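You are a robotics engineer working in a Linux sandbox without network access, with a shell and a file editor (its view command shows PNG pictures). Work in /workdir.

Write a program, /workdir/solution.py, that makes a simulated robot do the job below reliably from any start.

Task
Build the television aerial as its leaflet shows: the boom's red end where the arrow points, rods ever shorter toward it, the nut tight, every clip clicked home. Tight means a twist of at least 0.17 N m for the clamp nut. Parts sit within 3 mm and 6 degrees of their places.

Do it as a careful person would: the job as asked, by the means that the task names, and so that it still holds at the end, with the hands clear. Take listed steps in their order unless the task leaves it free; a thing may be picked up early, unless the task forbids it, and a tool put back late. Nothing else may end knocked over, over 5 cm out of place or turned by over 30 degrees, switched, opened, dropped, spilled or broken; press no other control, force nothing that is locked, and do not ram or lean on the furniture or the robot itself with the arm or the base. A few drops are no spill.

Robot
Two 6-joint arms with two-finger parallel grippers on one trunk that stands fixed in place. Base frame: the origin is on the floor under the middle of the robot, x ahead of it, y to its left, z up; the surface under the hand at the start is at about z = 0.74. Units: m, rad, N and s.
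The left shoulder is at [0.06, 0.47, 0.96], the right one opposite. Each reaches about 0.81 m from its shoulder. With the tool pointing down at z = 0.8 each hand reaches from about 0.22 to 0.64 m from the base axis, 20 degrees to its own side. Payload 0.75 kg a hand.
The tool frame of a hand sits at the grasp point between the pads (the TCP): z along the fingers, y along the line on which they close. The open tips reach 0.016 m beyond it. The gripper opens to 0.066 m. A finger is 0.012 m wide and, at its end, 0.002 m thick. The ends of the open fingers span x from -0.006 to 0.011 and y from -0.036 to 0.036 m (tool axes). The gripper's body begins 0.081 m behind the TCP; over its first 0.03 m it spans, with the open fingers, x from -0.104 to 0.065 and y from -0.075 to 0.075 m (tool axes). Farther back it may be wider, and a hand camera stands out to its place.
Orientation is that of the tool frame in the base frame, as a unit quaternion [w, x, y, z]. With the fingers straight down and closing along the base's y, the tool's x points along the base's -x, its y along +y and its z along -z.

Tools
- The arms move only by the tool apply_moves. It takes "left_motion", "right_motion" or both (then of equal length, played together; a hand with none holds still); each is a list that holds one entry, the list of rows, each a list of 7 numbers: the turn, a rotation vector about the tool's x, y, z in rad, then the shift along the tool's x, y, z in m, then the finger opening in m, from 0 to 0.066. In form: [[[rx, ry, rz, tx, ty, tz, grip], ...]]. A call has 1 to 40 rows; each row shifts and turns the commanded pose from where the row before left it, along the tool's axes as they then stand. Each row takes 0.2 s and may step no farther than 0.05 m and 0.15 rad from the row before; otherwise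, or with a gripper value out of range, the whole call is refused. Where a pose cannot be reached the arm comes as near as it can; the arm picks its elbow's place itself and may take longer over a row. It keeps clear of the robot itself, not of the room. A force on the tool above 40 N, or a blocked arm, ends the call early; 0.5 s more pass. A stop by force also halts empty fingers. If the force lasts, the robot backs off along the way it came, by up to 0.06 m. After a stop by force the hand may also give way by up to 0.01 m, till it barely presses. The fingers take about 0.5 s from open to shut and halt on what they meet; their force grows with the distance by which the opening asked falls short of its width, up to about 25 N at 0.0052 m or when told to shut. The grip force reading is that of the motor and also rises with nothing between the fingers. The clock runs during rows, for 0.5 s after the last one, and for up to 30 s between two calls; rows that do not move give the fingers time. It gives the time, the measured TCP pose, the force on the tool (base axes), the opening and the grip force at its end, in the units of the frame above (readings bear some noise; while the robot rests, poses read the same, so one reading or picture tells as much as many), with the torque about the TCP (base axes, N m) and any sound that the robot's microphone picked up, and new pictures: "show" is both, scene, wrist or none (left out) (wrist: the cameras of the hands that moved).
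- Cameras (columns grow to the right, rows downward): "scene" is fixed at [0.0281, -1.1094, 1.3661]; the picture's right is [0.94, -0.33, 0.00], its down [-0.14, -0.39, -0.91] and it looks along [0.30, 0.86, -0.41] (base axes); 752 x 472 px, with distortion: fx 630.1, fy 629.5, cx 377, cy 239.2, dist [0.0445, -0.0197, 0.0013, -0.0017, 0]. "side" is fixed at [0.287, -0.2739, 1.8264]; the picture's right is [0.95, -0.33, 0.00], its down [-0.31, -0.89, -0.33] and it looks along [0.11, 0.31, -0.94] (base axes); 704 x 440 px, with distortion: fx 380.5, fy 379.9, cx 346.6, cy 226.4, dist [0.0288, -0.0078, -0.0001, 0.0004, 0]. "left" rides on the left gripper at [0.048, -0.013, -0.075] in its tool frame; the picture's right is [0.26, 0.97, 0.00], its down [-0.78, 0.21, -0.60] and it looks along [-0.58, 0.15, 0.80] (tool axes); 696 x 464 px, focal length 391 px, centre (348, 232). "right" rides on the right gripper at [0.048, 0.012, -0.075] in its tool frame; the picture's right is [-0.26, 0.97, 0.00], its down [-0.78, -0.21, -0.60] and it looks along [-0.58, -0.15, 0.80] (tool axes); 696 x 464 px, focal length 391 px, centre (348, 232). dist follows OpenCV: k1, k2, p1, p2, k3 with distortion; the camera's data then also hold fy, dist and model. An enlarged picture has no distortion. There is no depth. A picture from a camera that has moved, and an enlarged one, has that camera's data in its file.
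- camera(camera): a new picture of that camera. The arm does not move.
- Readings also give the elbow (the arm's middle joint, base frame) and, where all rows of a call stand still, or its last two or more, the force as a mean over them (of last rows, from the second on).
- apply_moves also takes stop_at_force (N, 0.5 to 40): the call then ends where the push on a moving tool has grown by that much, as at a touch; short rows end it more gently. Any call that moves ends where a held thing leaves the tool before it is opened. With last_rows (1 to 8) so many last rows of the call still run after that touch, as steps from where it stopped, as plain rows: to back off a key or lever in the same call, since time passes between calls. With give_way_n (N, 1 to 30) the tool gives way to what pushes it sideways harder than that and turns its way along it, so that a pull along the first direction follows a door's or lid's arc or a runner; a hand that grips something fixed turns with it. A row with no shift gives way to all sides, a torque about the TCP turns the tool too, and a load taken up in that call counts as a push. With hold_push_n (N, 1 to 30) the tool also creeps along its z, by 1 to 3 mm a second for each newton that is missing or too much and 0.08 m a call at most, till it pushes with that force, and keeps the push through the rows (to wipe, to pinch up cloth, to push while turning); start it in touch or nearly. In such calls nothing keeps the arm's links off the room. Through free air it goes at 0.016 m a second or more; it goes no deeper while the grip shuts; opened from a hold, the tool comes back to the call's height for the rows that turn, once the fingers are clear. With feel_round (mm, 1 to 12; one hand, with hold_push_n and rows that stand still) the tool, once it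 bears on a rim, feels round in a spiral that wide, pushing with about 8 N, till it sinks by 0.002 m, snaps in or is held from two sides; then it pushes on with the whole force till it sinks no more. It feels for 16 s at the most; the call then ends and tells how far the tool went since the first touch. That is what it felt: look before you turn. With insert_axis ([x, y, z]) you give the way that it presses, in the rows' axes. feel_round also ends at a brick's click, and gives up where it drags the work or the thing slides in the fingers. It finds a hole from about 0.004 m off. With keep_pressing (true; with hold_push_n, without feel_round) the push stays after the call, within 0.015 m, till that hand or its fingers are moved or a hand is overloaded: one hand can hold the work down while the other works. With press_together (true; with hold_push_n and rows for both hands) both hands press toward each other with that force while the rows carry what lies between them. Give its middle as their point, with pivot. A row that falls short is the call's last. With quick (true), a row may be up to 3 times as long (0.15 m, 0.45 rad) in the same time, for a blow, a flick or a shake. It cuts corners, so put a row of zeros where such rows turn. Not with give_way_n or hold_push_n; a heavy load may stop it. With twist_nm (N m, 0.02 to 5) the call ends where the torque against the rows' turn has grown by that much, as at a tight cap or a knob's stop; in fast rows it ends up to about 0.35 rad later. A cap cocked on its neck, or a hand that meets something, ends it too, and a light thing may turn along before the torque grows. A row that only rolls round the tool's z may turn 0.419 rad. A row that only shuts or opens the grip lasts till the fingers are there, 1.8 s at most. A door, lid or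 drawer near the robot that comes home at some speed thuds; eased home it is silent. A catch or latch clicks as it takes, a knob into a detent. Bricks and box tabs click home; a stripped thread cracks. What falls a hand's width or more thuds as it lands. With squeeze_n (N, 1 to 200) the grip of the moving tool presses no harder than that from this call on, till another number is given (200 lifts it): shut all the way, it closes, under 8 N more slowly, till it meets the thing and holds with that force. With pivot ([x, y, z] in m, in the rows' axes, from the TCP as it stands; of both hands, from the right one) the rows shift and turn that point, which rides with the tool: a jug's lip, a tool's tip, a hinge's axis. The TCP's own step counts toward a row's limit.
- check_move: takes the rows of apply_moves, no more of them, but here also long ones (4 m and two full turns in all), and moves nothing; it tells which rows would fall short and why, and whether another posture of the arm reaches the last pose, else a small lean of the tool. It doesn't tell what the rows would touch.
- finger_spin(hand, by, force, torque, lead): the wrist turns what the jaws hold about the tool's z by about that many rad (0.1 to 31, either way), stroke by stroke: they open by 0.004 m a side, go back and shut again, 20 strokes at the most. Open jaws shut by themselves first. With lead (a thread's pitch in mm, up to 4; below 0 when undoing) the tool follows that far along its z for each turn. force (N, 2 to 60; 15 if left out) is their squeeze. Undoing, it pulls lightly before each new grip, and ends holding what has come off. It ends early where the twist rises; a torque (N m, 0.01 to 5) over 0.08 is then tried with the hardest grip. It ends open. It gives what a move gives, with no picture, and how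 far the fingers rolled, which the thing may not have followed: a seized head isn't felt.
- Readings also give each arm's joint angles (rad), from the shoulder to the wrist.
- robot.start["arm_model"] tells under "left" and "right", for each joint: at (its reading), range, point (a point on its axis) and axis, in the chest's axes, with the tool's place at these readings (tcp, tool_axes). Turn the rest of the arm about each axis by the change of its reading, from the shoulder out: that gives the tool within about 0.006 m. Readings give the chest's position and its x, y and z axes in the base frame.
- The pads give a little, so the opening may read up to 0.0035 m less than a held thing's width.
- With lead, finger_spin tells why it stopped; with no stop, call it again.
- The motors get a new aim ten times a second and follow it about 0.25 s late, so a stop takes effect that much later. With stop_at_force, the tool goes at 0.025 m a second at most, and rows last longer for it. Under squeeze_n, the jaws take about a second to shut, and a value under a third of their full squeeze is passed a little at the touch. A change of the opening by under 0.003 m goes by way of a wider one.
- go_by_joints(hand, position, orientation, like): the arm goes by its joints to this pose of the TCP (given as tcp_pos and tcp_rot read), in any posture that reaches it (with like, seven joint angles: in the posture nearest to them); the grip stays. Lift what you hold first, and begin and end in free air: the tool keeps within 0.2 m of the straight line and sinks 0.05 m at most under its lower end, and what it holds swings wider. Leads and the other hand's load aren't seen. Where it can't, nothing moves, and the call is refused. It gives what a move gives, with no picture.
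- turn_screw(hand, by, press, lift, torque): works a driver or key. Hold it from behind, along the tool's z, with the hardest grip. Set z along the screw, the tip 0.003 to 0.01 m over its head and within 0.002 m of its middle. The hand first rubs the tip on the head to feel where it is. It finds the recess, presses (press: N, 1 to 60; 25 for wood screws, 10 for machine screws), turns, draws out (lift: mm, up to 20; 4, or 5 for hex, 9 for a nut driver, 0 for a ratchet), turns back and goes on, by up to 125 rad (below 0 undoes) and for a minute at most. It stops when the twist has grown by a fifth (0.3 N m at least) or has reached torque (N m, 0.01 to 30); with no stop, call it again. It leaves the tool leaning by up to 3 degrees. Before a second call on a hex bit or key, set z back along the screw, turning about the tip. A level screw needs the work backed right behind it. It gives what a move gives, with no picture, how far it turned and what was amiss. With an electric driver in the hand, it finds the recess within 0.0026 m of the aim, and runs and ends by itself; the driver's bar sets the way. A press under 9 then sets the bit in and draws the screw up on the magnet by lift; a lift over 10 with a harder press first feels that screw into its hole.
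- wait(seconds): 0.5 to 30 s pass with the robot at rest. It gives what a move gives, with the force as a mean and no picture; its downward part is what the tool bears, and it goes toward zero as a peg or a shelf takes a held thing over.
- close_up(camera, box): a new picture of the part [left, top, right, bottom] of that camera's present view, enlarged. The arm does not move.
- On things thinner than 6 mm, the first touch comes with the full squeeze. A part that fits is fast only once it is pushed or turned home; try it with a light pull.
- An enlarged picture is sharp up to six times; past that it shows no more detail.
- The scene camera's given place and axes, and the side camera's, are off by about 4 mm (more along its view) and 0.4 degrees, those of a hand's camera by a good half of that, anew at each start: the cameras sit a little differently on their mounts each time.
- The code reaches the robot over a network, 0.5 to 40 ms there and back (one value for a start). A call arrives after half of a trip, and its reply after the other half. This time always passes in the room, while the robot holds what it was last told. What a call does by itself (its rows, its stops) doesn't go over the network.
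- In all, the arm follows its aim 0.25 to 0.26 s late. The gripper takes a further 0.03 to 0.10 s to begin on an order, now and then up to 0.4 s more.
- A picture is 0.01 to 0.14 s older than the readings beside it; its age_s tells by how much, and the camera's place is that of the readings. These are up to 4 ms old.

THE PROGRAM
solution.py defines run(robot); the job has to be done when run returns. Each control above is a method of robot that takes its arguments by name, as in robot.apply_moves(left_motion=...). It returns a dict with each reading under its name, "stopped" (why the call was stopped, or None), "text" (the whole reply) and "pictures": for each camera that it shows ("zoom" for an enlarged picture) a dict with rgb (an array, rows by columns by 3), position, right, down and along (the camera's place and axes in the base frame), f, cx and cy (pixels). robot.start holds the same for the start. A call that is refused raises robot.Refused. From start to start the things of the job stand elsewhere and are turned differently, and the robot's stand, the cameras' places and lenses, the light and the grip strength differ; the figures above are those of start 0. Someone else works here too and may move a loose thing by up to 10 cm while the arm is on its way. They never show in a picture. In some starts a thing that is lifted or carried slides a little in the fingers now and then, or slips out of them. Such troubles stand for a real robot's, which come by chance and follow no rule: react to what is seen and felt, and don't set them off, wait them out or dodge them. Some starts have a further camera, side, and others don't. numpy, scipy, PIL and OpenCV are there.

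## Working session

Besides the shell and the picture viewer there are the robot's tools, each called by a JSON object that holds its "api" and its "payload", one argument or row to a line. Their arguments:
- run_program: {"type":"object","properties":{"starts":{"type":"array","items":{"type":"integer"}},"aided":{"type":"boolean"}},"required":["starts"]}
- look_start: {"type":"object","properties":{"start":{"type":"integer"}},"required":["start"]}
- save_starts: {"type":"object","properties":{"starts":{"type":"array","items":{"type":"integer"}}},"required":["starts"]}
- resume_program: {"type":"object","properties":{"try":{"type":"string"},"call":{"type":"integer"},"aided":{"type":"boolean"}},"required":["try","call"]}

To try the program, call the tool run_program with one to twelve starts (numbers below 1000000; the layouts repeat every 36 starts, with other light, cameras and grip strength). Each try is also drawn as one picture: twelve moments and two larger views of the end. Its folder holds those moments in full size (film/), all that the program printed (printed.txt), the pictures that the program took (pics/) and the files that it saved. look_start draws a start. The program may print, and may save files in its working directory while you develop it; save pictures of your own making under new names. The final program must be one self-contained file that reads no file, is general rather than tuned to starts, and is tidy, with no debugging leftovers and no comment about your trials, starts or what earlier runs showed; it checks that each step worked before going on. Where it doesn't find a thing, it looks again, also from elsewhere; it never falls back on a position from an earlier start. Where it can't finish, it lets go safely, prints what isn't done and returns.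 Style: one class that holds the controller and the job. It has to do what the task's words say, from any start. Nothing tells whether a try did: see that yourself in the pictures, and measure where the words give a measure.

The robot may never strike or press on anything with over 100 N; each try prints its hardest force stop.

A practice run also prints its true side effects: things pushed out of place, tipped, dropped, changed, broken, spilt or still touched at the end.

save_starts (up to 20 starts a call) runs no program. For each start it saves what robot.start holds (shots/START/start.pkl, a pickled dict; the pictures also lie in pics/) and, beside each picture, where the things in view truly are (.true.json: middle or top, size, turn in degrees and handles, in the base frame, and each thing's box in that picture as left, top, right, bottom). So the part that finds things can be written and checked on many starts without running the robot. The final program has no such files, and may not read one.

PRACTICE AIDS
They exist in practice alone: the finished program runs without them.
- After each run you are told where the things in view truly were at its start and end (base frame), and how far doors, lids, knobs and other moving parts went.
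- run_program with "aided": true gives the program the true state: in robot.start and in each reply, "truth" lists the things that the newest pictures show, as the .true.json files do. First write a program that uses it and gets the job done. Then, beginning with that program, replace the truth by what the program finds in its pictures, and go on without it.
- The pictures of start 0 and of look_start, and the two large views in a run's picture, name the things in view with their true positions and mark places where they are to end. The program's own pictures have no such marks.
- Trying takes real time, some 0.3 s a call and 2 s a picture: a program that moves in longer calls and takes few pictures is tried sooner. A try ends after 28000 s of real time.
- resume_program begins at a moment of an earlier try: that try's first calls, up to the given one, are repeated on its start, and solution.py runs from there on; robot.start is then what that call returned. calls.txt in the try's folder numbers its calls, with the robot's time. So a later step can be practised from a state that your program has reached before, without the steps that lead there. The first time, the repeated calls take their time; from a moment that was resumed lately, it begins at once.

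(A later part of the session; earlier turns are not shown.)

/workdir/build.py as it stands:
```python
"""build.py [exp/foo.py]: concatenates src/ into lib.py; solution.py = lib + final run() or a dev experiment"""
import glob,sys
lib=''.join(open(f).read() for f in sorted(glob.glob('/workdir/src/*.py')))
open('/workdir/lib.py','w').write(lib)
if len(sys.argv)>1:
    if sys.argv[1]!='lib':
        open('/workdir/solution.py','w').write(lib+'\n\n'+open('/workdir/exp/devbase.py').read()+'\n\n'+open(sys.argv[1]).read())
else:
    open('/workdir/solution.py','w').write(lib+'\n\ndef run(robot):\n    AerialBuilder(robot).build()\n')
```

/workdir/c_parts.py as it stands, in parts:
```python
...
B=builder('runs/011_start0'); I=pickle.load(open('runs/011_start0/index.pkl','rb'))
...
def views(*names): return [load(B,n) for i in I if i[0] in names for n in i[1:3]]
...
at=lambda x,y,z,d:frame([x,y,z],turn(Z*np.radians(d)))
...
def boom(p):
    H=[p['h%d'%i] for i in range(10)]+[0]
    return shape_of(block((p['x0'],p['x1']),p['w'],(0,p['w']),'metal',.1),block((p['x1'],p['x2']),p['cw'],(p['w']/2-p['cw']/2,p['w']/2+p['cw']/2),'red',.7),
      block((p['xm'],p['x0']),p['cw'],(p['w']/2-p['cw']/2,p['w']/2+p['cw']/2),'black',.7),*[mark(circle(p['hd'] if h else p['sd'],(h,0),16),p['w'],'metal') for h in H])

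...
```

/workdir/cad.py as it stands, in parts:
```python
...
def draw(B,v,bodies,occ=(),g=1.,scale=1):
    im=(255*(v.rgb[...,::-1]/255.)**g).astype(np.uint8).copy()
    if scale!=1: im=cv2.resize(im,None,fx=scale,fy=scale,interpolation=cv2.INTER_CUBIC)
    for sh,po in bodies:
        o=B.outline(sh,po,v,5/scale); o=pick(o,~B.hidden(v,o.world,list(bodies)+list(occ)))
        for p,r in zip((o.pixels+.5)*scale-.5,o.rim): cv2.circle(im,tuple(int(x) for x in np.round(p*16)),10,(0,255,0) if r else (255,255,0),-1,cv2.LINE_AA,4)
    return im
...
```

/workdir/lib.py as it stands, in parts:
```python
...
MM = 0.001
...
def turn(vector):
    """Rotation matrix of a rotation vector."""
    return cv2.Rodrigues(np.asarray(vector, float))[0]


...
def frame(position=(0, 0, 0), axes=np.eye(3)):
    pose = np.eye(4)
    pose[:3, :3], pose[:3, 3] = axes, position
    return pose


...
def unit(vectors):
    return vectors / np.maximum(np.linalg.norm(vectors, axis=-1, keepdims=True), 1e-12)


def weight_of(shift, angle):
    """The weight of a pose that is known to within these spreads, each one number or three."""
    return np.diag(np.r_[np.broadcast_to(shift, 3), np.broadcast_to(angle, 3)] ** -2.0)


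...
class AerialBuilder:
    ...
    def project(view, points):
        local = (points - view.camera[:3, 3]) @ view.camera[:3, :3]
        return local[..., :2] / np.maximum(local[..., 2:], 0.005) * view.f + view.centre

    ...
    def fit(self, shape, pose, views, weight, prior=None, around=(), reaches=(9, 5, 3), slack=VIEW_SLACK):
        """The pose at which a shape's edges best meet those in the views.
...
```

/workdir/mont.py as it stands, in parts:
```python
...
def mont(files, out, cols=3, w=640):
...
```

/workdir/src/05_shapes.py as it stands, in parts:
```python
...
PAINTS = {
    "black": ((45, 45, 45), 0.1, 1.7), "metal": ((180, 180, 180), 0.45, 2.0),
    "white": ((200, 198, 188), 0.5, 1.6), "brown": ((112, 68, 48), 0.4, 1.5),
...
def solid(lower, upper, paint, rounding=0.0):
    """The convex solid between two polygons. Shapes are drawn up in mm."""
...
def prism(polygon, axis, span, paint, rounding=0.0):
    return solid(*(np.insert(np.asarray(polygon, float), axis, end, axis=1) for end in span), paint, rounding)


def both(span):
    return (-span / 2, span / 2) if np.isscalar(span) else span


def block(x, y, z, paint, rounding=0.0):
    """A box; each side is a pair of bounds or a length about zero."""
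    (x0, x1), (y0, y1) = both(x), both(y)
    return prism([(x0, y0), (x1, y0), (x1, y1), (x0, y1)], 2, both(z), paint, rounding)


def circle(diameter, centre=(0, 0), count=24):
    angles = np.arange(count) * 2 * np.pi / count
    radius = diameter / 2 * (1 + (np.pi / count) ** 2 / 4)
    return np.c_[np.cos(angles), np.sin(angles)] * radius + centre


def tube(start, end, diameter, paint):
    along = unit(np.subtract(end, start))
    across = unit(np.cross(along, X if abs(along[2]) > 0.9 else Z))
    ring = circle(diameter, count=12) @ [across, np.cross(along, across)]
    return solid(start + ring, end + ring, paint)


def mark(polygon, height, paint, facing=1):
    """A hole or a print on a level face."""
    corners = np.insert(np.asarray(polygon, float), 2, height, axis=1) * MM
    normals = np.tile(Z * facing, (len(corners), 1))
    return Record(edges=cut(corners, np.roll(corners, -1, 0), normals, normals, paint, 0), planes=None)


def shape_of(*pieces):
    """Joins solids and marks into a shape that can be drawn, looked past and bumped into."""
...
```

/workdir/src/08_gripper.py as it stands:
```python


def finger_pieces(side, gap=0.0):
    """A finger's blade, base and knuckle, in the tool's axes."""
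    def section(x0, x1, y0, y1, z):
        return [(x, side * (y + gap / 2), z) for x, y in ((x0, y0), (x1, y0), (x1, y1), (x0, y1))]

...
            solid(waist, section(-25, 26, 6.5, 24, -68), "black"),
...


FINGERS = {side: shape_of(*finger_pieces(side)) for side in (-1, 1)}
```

```bash
cd /workdir && cat > src/10_parts.py <<'E'


# --------------------------------------------------------------- the parts
# Each part is drawn upright, with its origin at the middle of its underside and x along the boom.

BOOM_HOLES = {"bracket": -191, "dipole": -137, "brown": -91.3, "red": -46.3, "nut": 0, "orange": 42,
              "yellow": 75, "green": 108, "blue": 141, "purple": 174, "grey": 207}
DIRECTOR_LENGTHS = {"red": 149, "brown": 156, "orange": 142, "yellow": 135, "green": 128, "blue": 121,
                    "purple": 114, "grey": 107}
HALF_TURNS = (0, np.pi)
ANY_TURN = np.radians(np.arange(0, 360, 20))


def clip_pieces(length, paint):
    """The two legs and the peg with which a part clips onto the boom."""
    legs = [prism(np.multiply([(9.4, 0), (11.55, 0), (11.55, 9.1), (7.8, 9.1), (7.8, 1.5)], (side, 1)),
                  0, both(length), paint, 0.15) for side in (-1, 1)]
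    return [*legs, prism(circle(6, count=12), 2, (3, 9.1), paint)]


def rod_pieces(length, paint):
    end = length / 2
    return [block(12.05, 23.1, (9.1, 20.9), paint, 0.7), *clip_pieces(12.1, paint),
            tube((0, 5.7 - end, 15), (0, end - 5.7, 15), 5.9, "rod"),
            *[tube((0, side * (end - 5.7), 15), (0, side * end, 15), 6.4, paint) for side in (-1, 1)]]


def foot_pieces():
    wall = [(8, 56.1), (12, 56.1), (12, 63.1), (9.6, 63.1), (8, 61.5)]
    arrow = [(44.7, -4.8), (58.3, -4.8), (58.3, -12.5), (73.2, 0), (58.3, 12.5), (58.3, 4.8), (44.7, 4.8)]
    tip = [np.c_[circle(diameter, count=12), [height] * 12] for diameter, height in ((6, 85.5), (4, 87.9))]
    return [block(179.4, 113.2, (0, 17.9), "black", 6), block(32, 23.7, (17.9, 56.1), "black", 0.5),
            *[prism(np.multiply(wall, (side, 1)), 0, both(32), "black") for side in (-1, 1)],
            prism(circle(6, count=12), 2, (56.1, 85.5), "metal"), solid(*tip, "metal"),
            prism(circle(11.2, (0, -40.1), 6), 2, (17.9, 20.4), "metal"),
            prism(circle(5.1, (0, -40.1), 12), 2, (20.4, 32.3), "metal"),
            mark(np.add(arrow, (0, -32.3)), 18.1, "red")]


def boom_pieces():
    return [block((-211, 214), 15.1, (0, 15.1), "metal", 0.1), block((214, 224), 14.6, (0.2, 14.8), "red", 0.7),
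            block((-217, -211), 14.6, (0.2, 14.8), "black", 0.7),
            *[mark(circle(6.6, (x, 0), 12), height, "metal", facing)
              for x in BOOM_HOLES.values() for height, facing in ((15.1, 1), (0, -1))]]


def dipole_pieces():
    bend = [(12 * np.cos(angle), 68 + 12 * np.sin(angle), 11) for angle in np.linspace(0, np.pi, 6)]
    loop = [(12, -21, 11), (12, -80, 11), (-2, -80, 11), (-12, -71, 11), (-12, -21, 11)]
    wires = ([(12, 21, 11), *bend, (-12, 21, 11)], loop)
    return [block(39, 42.9, (9.1, 13), "black", 0.6), *clip_pieces(27, "black"),
            *[block((side * 12.9, side * 16), 35.9, (13, 19.9), "black", 0.6) for side in (-1, 1)],
            *[block(25.8, (side * 14.9, side * 18), (13, 19.9), "black", 0.6) for side in (-1, 1)],
            *[tube(start, end, 3.9, "rod") for wire in wires for start, end in zip(wire, wire[1:])]]


def bracket_pieces():
    posts = ((14, 71), (-20, 35))
    return [block(43.8, 22.9, (9.1, 15), "black", 0.6), *clip_pieces(43.8, "black"),
            *[block((x - 7.85, x + 7.85), 14.9, (15, top), "black", 0.4) for x, top in posts],
            *[mark(circle(7.2, (x, 0), 12), top, "black") for x, top in posts]]


def balun_pieces():
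    return [block(24.2, 28.2, (0, 1.5), "board", 0.1), block(12, 14, (1.5, 15.6), "black", 2),
            *[block(13, (y - 0.45, y + 0.45), (1.5, 16.1), "copper") for y in (-3, -1, 1, 3)]]


def nut_pieces():
    return [prism(circle(19.4), 2, (0, 6.3), "black"), prism(circle(21.9), 2, (6.3, 16), "black"),
            mark(circle(6.6), 16, "black"), mark(circle(6.6), 0, "black", -1)]


def grips_at(point, closing, width, around=None, depth=4.5, cost=0.0, seats=True):
    """The ways to hold a part at a point (mm): between two faces, or anywhere around an axis.

    The fingertips reach beyond the point by the depth. Some grips serve only to move a part about."""
    grips = []
    for spin in np.radians((0, 180) if around is None else np.arange(0, 360, 10 + 10 * around[2])):
        across = turn((Z if closing[2] == 0 else X) * spin if around is None else around * spin) @ closing
        first = unit(np.cross(across, Z if abs(across[2]) < 0.99 else X))
        for lean in np.radians(np.arange(0, 360, 7.5)):
            forward = turn(across * lean) @ first
            if around is None or around[2] or abs(forward @ around) < 0.6:
                axes = np.array([np.cross(across, forward), across, forward]).T
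                pad = np.array([PAD_MIDDLE, 0, FINGER_END - depth * MM])
                grips.append(Record(tool=frame(np.multiply(point, MM) - axes @ pad, axes), pad=pad,
                                    width=width * MM, cost=cost, seats=seats))
    return grips


def part_of(name, pieces, paint, grips, base=None, seat=(0, 0, 0), entry=9, turns=(0,), sides=(), clicks=True):
    """A part: how it looks and is held, where it sits on its base, and how far it slides in to get there.

    The turns about z are those that leave it the same; the sides are axes on which it can also lie."""
    return Record(name=name, pieces=pieces, shape=shape_of(*pieces), paint=paint, grips=grips, base=base,
                  seat=frame(np.multiply(seat, MM)), entry=entry * MM, turns=turns, sides=sides, clicks=clicks,
                  pose=None, seated=False, spoiled=[])


def make_parts():
    """The parts, in the order of the leaflet."""
    def rod(name, length, paint, base, seat):
        grips = grips_at((0, 0, 17), X, 12)
        for y in (-26, 26):
            grips += grips_at((0, y, 15), X, 6, around=Y, depth=2.5, cost=1.5, seats=False)
        return part_of(name, rod_pieces(length, paint), paint, grips, base, seat, turns=HALF_TURNS, sides=(X, -X))

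    parts = [
        part_of("foot", foot_pieces(), "black", grips_at((0, 0, 47), Y, 24, depth=7)
                + grips_at((0, 0, 47), X, 32, depth=7)),
        part_of("knob", [prism(circle(22.1), 2, (0, 16.1), "white", 0.8)], "white",
                grips_at((0, 0, 11), X, 22, around=Z), "foot", (0, -40.1, 20.5), 12, ANY_TURN, (X,)),
        part_of("boom", boom_pieces(), "metal", grips_at((0, 0, 12), Y, 15, depth=4)
                + grips_at((0, 0, 7.5), Z, 15, depth=1, seats=False), "foot", (0, 0, 56.1), 32,
                sides=(Y,), clicks=False),
        part_of("washer", [prism(circle(12), 2, (0, 1.6), "metal"), mark(circle(6.6), 1.6, "metal")], "metal",
                grips_at((0, 0, 0.8), X, 12, around=Z, depth=2.5), "foot", (0, 0, 71.2), 17, ANY_TURN, clicks=False),
        part_of("nut", nut_pieces(), "black", grips_at((0, 0, 11.5), X, 22, around=Z), "foot", (0, 0, 72.8), 15,
                ANY_TURN, (X,), clicks=False),
        *[rod(paint + " director", length, paint, "boom", (BOOM_HOLES[paint], 0, 6))
          for paint, length in DIRECTOR_LENGTHS.items()],
        part_of("dipole", dipole_pieces(), "black", grips_at((0, 0, 11), Y, 43, depth=2.5)
                + grips_at((0, 0, 17.5), X, 32, depth=3, cost=1), "boom", (BOOM_HOLES["dipole"], 0, 6)),
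        part_of("balun", balun_pieces(), "board", grips_at((0, 0, 11), Y, 14) + grips_at((0, 0, 11), X, 13, cost=0.5),
                "dipole", (0, 0, 13), 7, HALF_TURNS),
        part_of("cover", [block(39, 42.9, (0, 20.8), "white", 0.7)], "white",
                grips_at((0, 0, 14), X, 39) + grips_at((0, 0, 14), Y, 43), "dipole", (0, 0, 13), 7, HALF_TURNS, (X, Y)),
        part_of("bracket", bracket_pieces(), "black", grips_at((0, 0, 12), Y, 23)
                + grips_at((14, 0, 45), X, 15.7, depth=3, cost=1, seats=False),
                "boom", (BOOM_HOLES["bracket"], 0, 6), sides=(Y, -Y, X)),
        rod("low reflector", 175, "white", "bracket", (-20, 0, 25.9)),
        rod("high reflector", 175, "white", "bracket", (14, 0, 61.9)),
    ]
    return {part.name: part for part in parts}


# ---------------------------------------------------------------- the bench

TABLE = 0.74
# Survey stations: x and sideways distance of the spot looked at, range, yaw and lean of the tool.
SURVEY = ((0.36, 0.20, 0.33, 0.3, -0.35), (0.34, 0.02, 0.33, 0.9, -0.3), (0.54, 0.02, 0.36, 0.6, -0.05),
          (0.60, 0.16, 0.33, -0.3, 0.05), (0.62, 0.34, 0.32, 0.9, 0.0), (0.56, 0.48, 0.32, -0.2, -0.15),
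          (0.36, 0.50, 0.32, -1.2, -0.3), (0.40, 0.34, 0.30, -0.7, -0.25))
E
cat >> src/08_gripper.py <<'E'
PAD_MIDDLE, FINGER_END = 0.0033, 0.016
# The rail, the motor, the camera and the housing opposite it.
PALM = shape_of(block(50, 150, (-105, -78), "black"), block(70, 70, (-200, -105), "black"),
                block((25, 66), 56, (-100, -66), "black"), block((-106, -25), 60, (-150, -100), "black"))
E
sed -i 's/"black": ((45, 45, 45), 0.1, 1.7), "metal": ((180, 180, 180), 0.45, 2.0),/"black": ((45, 45, 45), 0.1, 1.7), "metal": ((180, 180, 180), 0.45, 2.0), "rod": ((180, 180, 180), 0.45, 2.0),/' src/05_shapes.py
python3 build.py lib && cat > c3.py <<'E'
from c_parts import *
t=time.time(); PP=make_parts(); print(time.time()-t,{n:(len(p.grips),len(p.shape.start),len(p.shape.planes),len(p.shape.skin)) for n,p in PP.items()})
ims=[]
for name,key,pose,show in (('dipole','dipole',at(.5876,-.12,.7444,85.8),(0,4)),('balun','balun board',at(.3205,-.2426,.752,-55.6),(1,5)),('foot','foot',at(.5722,.0407,.7457,86.6),(1,)),('boom','boomR',at(.3207,.0575,.7589,-87.3),(5,))):
    V=views(key); f=B.fit(PP[name].shape,pose,V[::2],weight_of(.01,.05)); print(name,f.score,f.pose[:3,3])
    for i in show:
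        im=draw(B,V[i],[(PP[name].shape,f.seen[i//2])],V[i].blockers,g=.7,scale=1 if i%2 else 2)
        if i%2==0: c=(B.project(V[i],pose[:3,3])*2).astype(int); x,y=max(c[0]-348,0),max(c[1]-232,0); im=im[y:y+464,x:x+696]
        ims.append(im)
mont(ims,'tmp/m.png',3,600)
E
python3 c3.py x
```

```text
0.7173240184783936 {'foot': (192, 355, 76, 659), 'knob': (864, 96, 26, 160), 'boom': (192, 464, 18, 718), 'washer': (864, 96, 26, 36), 'nut': (864, 192, 52, 184), 'red director': (1392, 336, 76, 446), 'brown director': (1392, 348, 76, 470), 'orange director': (1392, 324, 76, 422), 'yellow director': (1392, 324, 76, 406), 'green director': (1392, 312, 76, 398), 'blue director': (1392, 312, 76, 398), 'purple director': (1392, 300, 76, 374), 'grey director': (1392, 288, 76, 350), 'dipole': (192, 790, 212, 781), 'balun': (192, 132, 36, 146), 'cover': (192, 40, 6, 116), 'bracket': (192, 208, 46, 369), 'low reflector': (1392, 360, 76, 494), 'high reflector': (1392, 360, 76, 494)}
dipole 0.5952996645651937 [ 0.59 -0.12  0.74]
balun 0.4513782241685721 [ 0.32 -0.24  0.75]
foot 0.698838158870444 [0.57 0.04 0.75]
boom 0.7729034804385652 [0.32 0.06 0.76]
```

View /workdir/tmp/m.png

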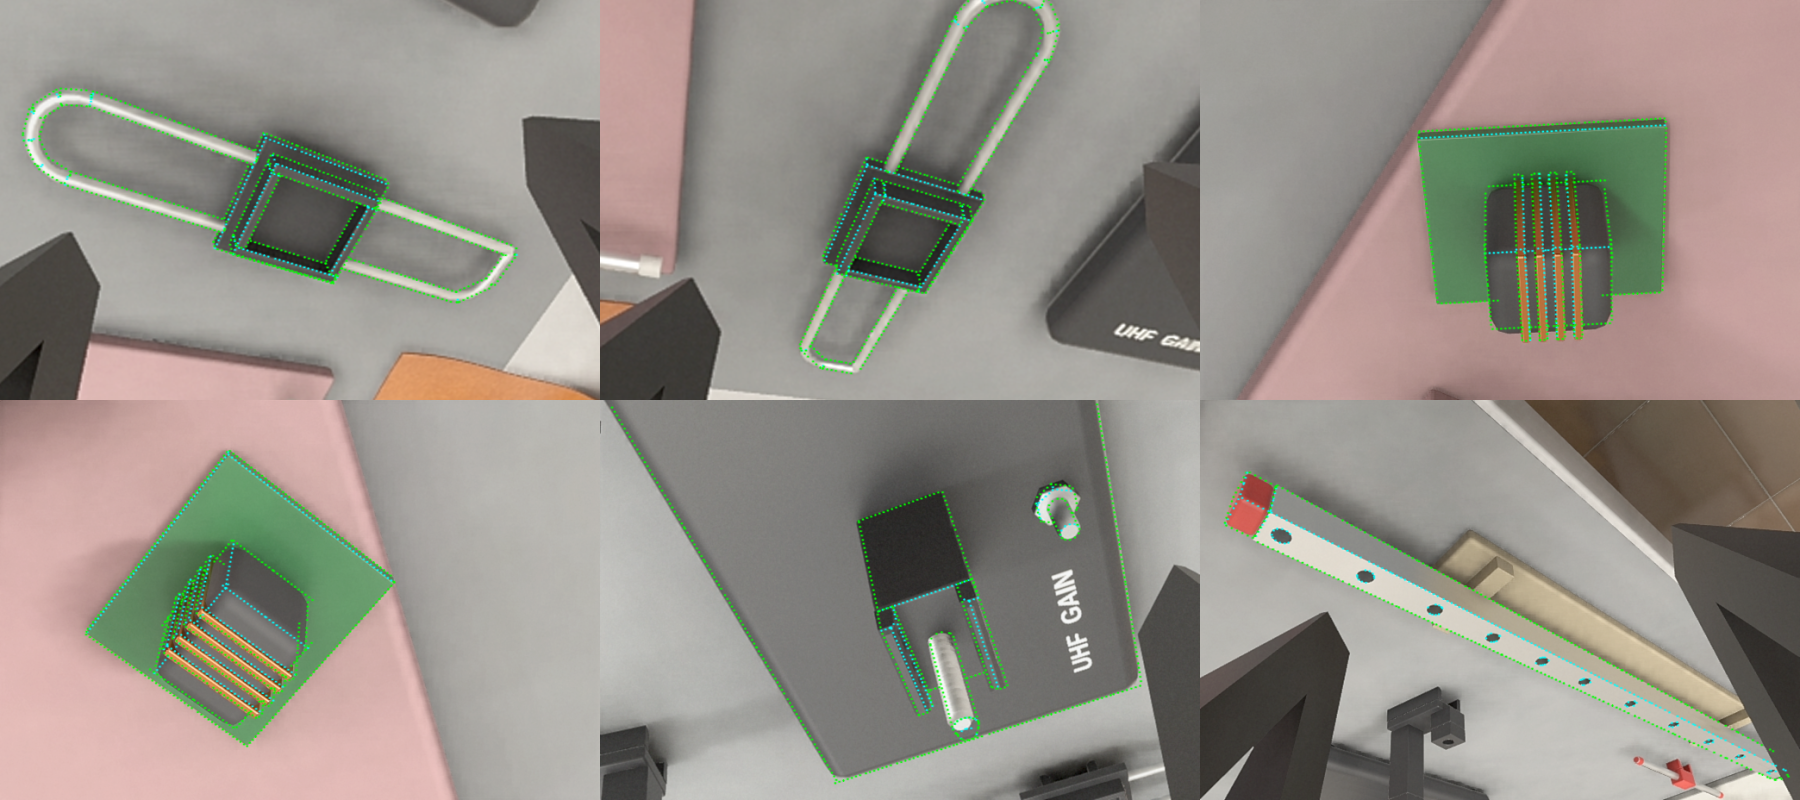

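```bash
cd /workdir && ls && wc -l src/*.py && cat src/00_head.py src/05_shapes.py src/08_gripper.py
```

```text
__pycache__
an1.py
an2.py
an3.py
ba.py
ba2.py
build.py
c2.py
c3.py
c_fing.py
c_mount.py
c_parts.py
cad.py
camerr.py
dev.py
exp
kin.py
lib.py
mont.py
off.py
pics
runs
shots
solution.py
src
start0
tmp
tri.py
truths.py
  137 src/00_head.py
  129 src/05_shapes.py
   18 src/08_gripper.py
  144 src/10_parts.py
   28 src/30_class.py
  151 src/40_motion.py
  119 src/50_survey.py
  127 src/55_fit.py
    4 src/60_tmp.py
  857 total
"""Builds the television aerial as its leaflet shows.

The arms calibrate themselves on a survey with the hand cameras. Each part is
then found by fitting a model of it to the pictures, gripped, measured again in
the fingers, steered to its seat by sight, pressed home and checked.
"""
from types import SimpleNamespace as Record

import cv2
import numpy as np
from scipy.spatial.transform import Rotation

MM = 0.001
X, Y, Z = np.eye(3)


# ---------------------------------------------------------------- geometry

def turn(vector):
    """Rotation matrix of a rotation vector."""
    return cv2.Rodrigues(np.asarray(vector, float))[0]


def turn_vector(matrix):
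    return Rotation.from_matrix(matrix[:3, :3]).as_rotvec()


def frame(position=(0, 0, 0), axes=np.eye(3)):
    pose = np.eye(4)
    pose[:3, :3], pose[:3, 3] = axes, position
    return pose


def inverse(pose):
    return frame(-pose[:3, :3].T @ pose[:3, 3], pose[:3, :3].T)


def apply(pose, points):
    return np.asarray(points) @ pose[:3, :3].T + pose[:3, 3]


def shifted(pose, shift):
    return frame(pose[:3, 3] + shift, pose[:3, :3])


def nudged(pose, step):
    """The pose shifted by step[:3] and turned about its origin by step[3:]."""
    return frame(pose[:3, 3] + step[:3], turn(step[3:]) @ pose[:3, :3])


def difference(goal, pose):
    """The step that nudges the pose to the goal."""
    return np.r_[goal[:3, 3] - pose[:3, 3], turn_vector(goal[:3, :3] @ pose[:3, :3].T)]


def unit(vectors):
    return vectors / np.maximum(np.linalg.norm(vectors, axis=-1, keepdims=True), 1e-12)


def weight_of(shift, angle):
    """The weight of a pose that is known to within these spreads, each one number or three."""
    return np.diag(np.r_[np.broadcast_to(shift, 3), np.broadcast_to(angle, 3)] ** -2.0)


def heading(pose):
    return np.arctan2(pose[1, 0] - pose[0, 1], pose[0, 0] + pose[1, 1])


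def tilt(pose):
    return np.arccos(np.clip(pose[2, 2], -1, 1))


def wrap(angle):
    return (angle + np.pi) % (2 * np.pi) - np.pi


# --------------------------------------------------------------- the robot

HANDS = ("left", "right")
OPEN = 0.066
DOWN = np.diag([-1.0, 1.0, -1.0])
UPPER_ARM = np.array([0.05955, 0.0, 0.3])
FOREARM, WRIST = 0.3, 0.19974
REACH = np.linalg.norm(UPPER_ARM) + FOREARM - 0.003
JOINT_SIGNS = {"left": np.array([-1, 1, 1, -1, 1, -1]), "right": np.ones(6)}
JOINT_LOW = np.array([-3.0, -1.75, 0.3, -1.5, 0.2, -2.98])
JOINT_HIGH = np.array([3.0, 1.18, 3.0, 1.5, 2.15, 2.98])
# Spread of the calibration: joint zeros, camera shift, camera turn, joint flex.
CALIBRATION_SPREAD = np.array([0.016, 0.012, 0.012, 0.05, 0.03, 0.05]
                              + [0.002] * 3 + [0.003] * 3 + [0.001, 0.002, 0.015, 0.015])
# How far a thing may seem shifted and turned in one view, as the arm is never quite where it reads.
VIEW_SLACK = np.array([0.0006] * 3 + [0.003] * 3)


def chain(joints):
    """The tool's pose from the shoulder, and a point and axis of every joint."""
    waist = turn(Z * joints[0])
    upper = waist @ turn(Y * joints[1])
    fore = upper @ turn(Y * joints[2])
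    rolled = fore @ turn(Z * joints[3])
    tool = rolled @ turn(Y * joints[4]) @ turn(Z * joints[5])
    elbow = upper @ UPPER_ARM
    wrist = elbow + fore[:, 2] * FOREARM
    points = np.array([np.zeros(3), np.zeros(3), elbow, wrist, wrist, wrist])
    axes = np.array([Z, waist[:, 1], waist[:, 1], fore[:, 2], rolled[:, 1], tool[:, 2]])
    return frame(wrist + tool[:, 2] * WRIST, tool), points, axes


def jacobian(joints):
    tool, points, axes = chain(joints)
    return np.vstack([np.cross(axes, tool[:3, 3] - points).T, axes.T])


def gravity_load(joints):
    """Rough torque of the arm's own weight on each joint."""
    tool, points, axes = chain(joints)
    masses = ((0.65 * points[2], 0.8, 2), ((points[2] + points[3]) / 2, 0.75, 3),
              (points[3] + 0.09 * tool[:3, 2], 0.85, 6))
    load = np.zeros(6)
    for centre, mass, count in masses:
        lever = centre - points[:count]
        load[:count] += 9.81 * mass * (lever[:, 0] * axes[:count, 1] - lever[:, 1] * axes[:count, 0])
    return load


def solve_joints(position, axes):
    """Elbow-up joint angles for a tool pose from the shoulder, or as near as the arm gets."""
    wrist = position - axes[:, 2] * WRIST
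    upper, distance = np.linalg.norm(UPPER_ARM), min(np.linalg.norm(wrist), REACH + 0.002)
    offset = np.arctan2(UPPER_ARM[0], UPPER_ARM[2])
    bend = np.arccos((distance ** 2 - upper ** 2 - FOREARM ** 2) / (2 * upper * FOREARM))
    waist = np.arctan2(wrist[1], wrist[0])
    shoulder = (np.arctan2(np.hypot(wrist[0], wrist[1]), wrist[2]) - offset
                - np.arctan2(FOREARM * np.sin(bend), upper + FOREARM * np.cos(bend)))
    rest = (turn(Z * waist) @ turn(Y * (shoulder + bend + offset))).T @ axes
    return np.array([waist, shoulder, bend + offset, np.arctan2(rest[1, 2], rest[0, 2]),
                     tilt(rest), np.arctan2(rest[2, 1], -rest[2, 0])])


# ------------------------------------------------------------------ shapes

# Each paint's colour where the bench top is 150 grey, and its darkest and lightest shade.
PAINTS = {
    "black": ((45, 45, 45), 0.1, 1.7), "metal": ((180, 180, 180), 0.45, 2.0), "rod": ((180, 180, 180), 0.45, 2.0),
    "white": ((200, 198, 188), 0.5, 1.6), "brown": ((112, 68, 48), 0.4, 1.5),
    "red": ((190, 48, 45), 0.35, 1.6), "orange": ((230, 115, 40), 0.4, 1.5),
    "yellow": ((225, 190, 50), 0.4, 1.5), "green": ((50, 140, 65), 0.35, 1.6),
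    "blue": ((45, 85, 175), 0.35, 1.6), "purple": ((130, 70, 165), 0.35, 1.6),
    "grey": ((135, 135, 138), 0.4, 1.4), "board": ((45, 105, 55), 0.4, 1.6),
    "copper": ((190, 100, 45), 0.3, 1.6), "wood": ((165, 145, 105), 0.5, 1.4),
    "pink": ((190, 135, 135), 0.45, 1.4),
}
PAINT_TABLE = np.float32([[*np.log(np.add(colour, 8)), np.log(low), np.log(high)]
                          for colour, low, high in PAINTS.values()])


def likeness(colours, paint):
    """From 0 to 1, how well colours pass for a paint, given by its number."""
    wanted = PAINT_TABLE[paint]
    red, green, blue = np.moveaxis(np.log(colours + 8) - wanted[..., :3], -1, 0)
    shade = (red + green + blue) / 3
    hue = ((red - shade) ** 2 + (green - shade) ** 2 + (blue - shade) ** 2) / (
        0.13 + 0.45 * wanted[..., :3].std(-1)) ** 2
    beyond = np.maximum(np.maximum(shade - wanted[..., 4], wanted[..., 3] - shade), 0) / 0.2
    return 1 / (1 + (0.4 * (hue + beyond ** 2)) ** 2)


def pick(record, chosen):
    return Record(**{name: values[chosen] for name, values in vars(record).items()})


def cut(starts, ends, first, second, paint, rounding):
    """Edges in short pieces: the two ends, the normals of the two faces, rounding and paint."""
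    counts = (np.linalg.norm(ends - starts, axis=1) / 0.012).astype(int) + 1
    rows = np.repeat(np.c_[starts, ends, first, second], counts, axis=0)
    step = np.repeat((ends - starts) / counts[:, None], counts, axis=0)
    rows[:, :3] += step * np.concatenate([np.arange(count) for count in counts])[:, None]
    rows[:, 3:6] = rows[:, :3] + step
    return np.c_[rows, np.full((len(rows), 2), [rounding * MM, list(PAINTS).index(paint)])]


def solid(lower, upper, paint, rounding=0.0):
    """The convex solid between two polygons. Shapes are drawn up in mm."""
    lower, upper = np.multiply(lower, MM), np.multiply(upper, MM)
    count, after = len(lower), np.roll(np.arange(len(lower)), -1)
    anchors = np.vstack([(lower + upper + lower[after] + upper[after]) / 4, lower.mean(0), upper.mean(0)])
    normals = unit(np.vstack([np.cross(upper[after] - lower, upper - lower[after])]
                             + [np.cross(end, end[after]).sum(0) for end in (lower, upper)]))
    normals *= np.sign(((anchors - anchors[count:].mean(0)) * normals).sum(1, keepdims=True))
    sides = normals[:count]
    edges = cut(np.vstack([lower, upper, lower[after]]), np.vstack([lower[after], upper[after], upper[after]]),
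                np.tile(sides, (3, 1)), np.vstack([np.repeat(normals[count:], count, 0), sides[after]]),
                paint, rounding)
    return Record(edges=edges, planes=np.c_[normals, (normals * anchors).sum(1)], rounding=rounding * MM,
                  corners=np.vstack([lower, upper]))


def prism(polygon, axis, span, paint, rounding=0.0):
    return solid(*(np.insert(np.asarray(polygon, float), axis, end, axis=1) for end in span), paint, rounding)


def both(span):
    return (-span / 2, span / 2) if np.isscalar(span) else span


def block(x, y, z, paint, rounding=0.0):
    """A box; each side is a pair of bounds or a length about zero."""
    (x0, x1), (y0, y1) = both(x), both(y)
    return prism([(x0, y0), (x1, y0), (x1, y1), (x0, y1)], 2, both(z), paint, rounding)


def circle(diameter, centre=(0, 0), count=24):
    angles = np.arange(count) * 2 * np.pi / count
    radius = diameter / 2 * (1 + (np.pi / count) ** 2 / 4)
    return np.c_[np.cos(angles), np.sin(angles)] * radius + centre


def tube(start, end, diameter, paint):
    along = unit(np.subtract(end, start))
    across = unit(np.cross(along, X if abs(along[2]) > 0.9 else Z))
    ring = circle(diameter, count=12) @ [across, np.cross(along, across)]
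    return solid(start + ring, end + ring, paint)


def mark(polygon, height, paint, facing=1):
    """A hole or a print on a level face."""
    corners = np.insert(np.asarray(polygon, float), 2, height, axis=1) * MM
    normals = np.tile(Z * facing, (len(corners), 1))
    return Record(edges=cut(corners, np.roll(corners, -1, 0), normals, normals, paint, 0), planes=None)


def shape_of(*pieces):
    """Joins solids and marks into a shape that can be drawn, looked past and bumped into."""
    solids = [piece for piece in pieces if piece.planes is not None]
    edges = np.vstack([piece.edges for piece in pieces])
    start, end, first, second = np.split(edges[:, :12], 4, axis=1)
    bend = (first * second).sum(1)
    skin = np.vstack([start, (2 * start + end) / 3, (start + 2 * end) / 3, end])
    skin = skin[np.unique(np.round(skin / 0.003), axis=0, return_index=True)[1]]
    centre = (skin.min(0) + skin.max(0)) / 2
    return Record(
        start=start, end=end, first=first, second=second, rounding=edges[:, 12:13],
        paint=edges[:, 13].astype(int), flat=bend > 0.9999, smooth=(bend > 0.8) & (bend <= 0.9999),
        corner=(first + second) / (1 + bend[:, None]), skin=skin, centre=centre,
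        radius=np.linalg.norm(skin - centre, axis=1).max(),
        planes=np.vstack([piece.planes for piece in solids]), corners=[piece.corners for piece in solids],
        give=np.concatenate([[0.0002 + piece.rounding / 2] * len(piece.planes) for piece in solids]),
        groups=np.cumsum([0] + [len(piece.planes) for piece in solids[:-1]]))


def clearance(shape, points):
    """How far each point is outside the shape; below zero, inside."""
    heights = points @ shape.planes[:, :3].T - shape.planes[:, 3]
    return np.maximum.reduceat(heights, shape.groups, axis=-1).min(-1)


def hides(shape, points, eye):
    """Which points the shape hides from the eye."""
    normals = shape.planes[:, :3].T.astype(np.float32)
    offsets = (shape.planes[:, 3] - shape.give).astype(np.float32)
    near = points.astype(np.float32) @ normals - offsets
    rise = eye.astype(np.float32) @ normals - offsets - near
    share = -near / np.where(rise == 0, 1e-9, rise)
    enter = np.maximum.reduceat(np.where(rise < 0, share, 0), shape.groups, axis=1)
    leave = np.minimum.reduceat(np.where(rise >= 0, share, 1), shape.groups, axis=1)
    return (enter < leave).any(1)


def finger_pieces(side, gap=0.0):
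    """A finger's blade, base and knuckle, in the tool's axes."""
    def section(x0, x1, y0, y1, z):
        return [(x, side * (y + gap / 2), z) for x, y in ((x0, y0), (x1, y0), (x1, y1), (x0, y1))]

    waist = section(-21.3, 18.4, 5.45, 26.2, -36.6)
    return (solid(section(-1.75, 8.3, 0, 1.55, 16.05), waist, "black"),
            solid(waist, section(-25, 26, 6.5, 24, -68), "black"),
            prism(circle(19, (18.4, -50), 16), 1, (side * (5.3 + gap / 2), side * (24 + gap / 2)), "black"))


FINGERS = {side: shape_of(*finger_pieces(side)) for side in (-1, 1)}
PAD_MIDDLE, FINGER_END = 0.0033, 0.016
# The rail, the motor, the camera and the housing opposite it.
PALM = shape_of(block(50, 150, (-105, -78), "black"), block(70, 70, (-200, -105), "black"),
                block((25, 66), 56, (-100, -66), "black"), block((-106, -25), 60, (-150, -100), "black"))
```

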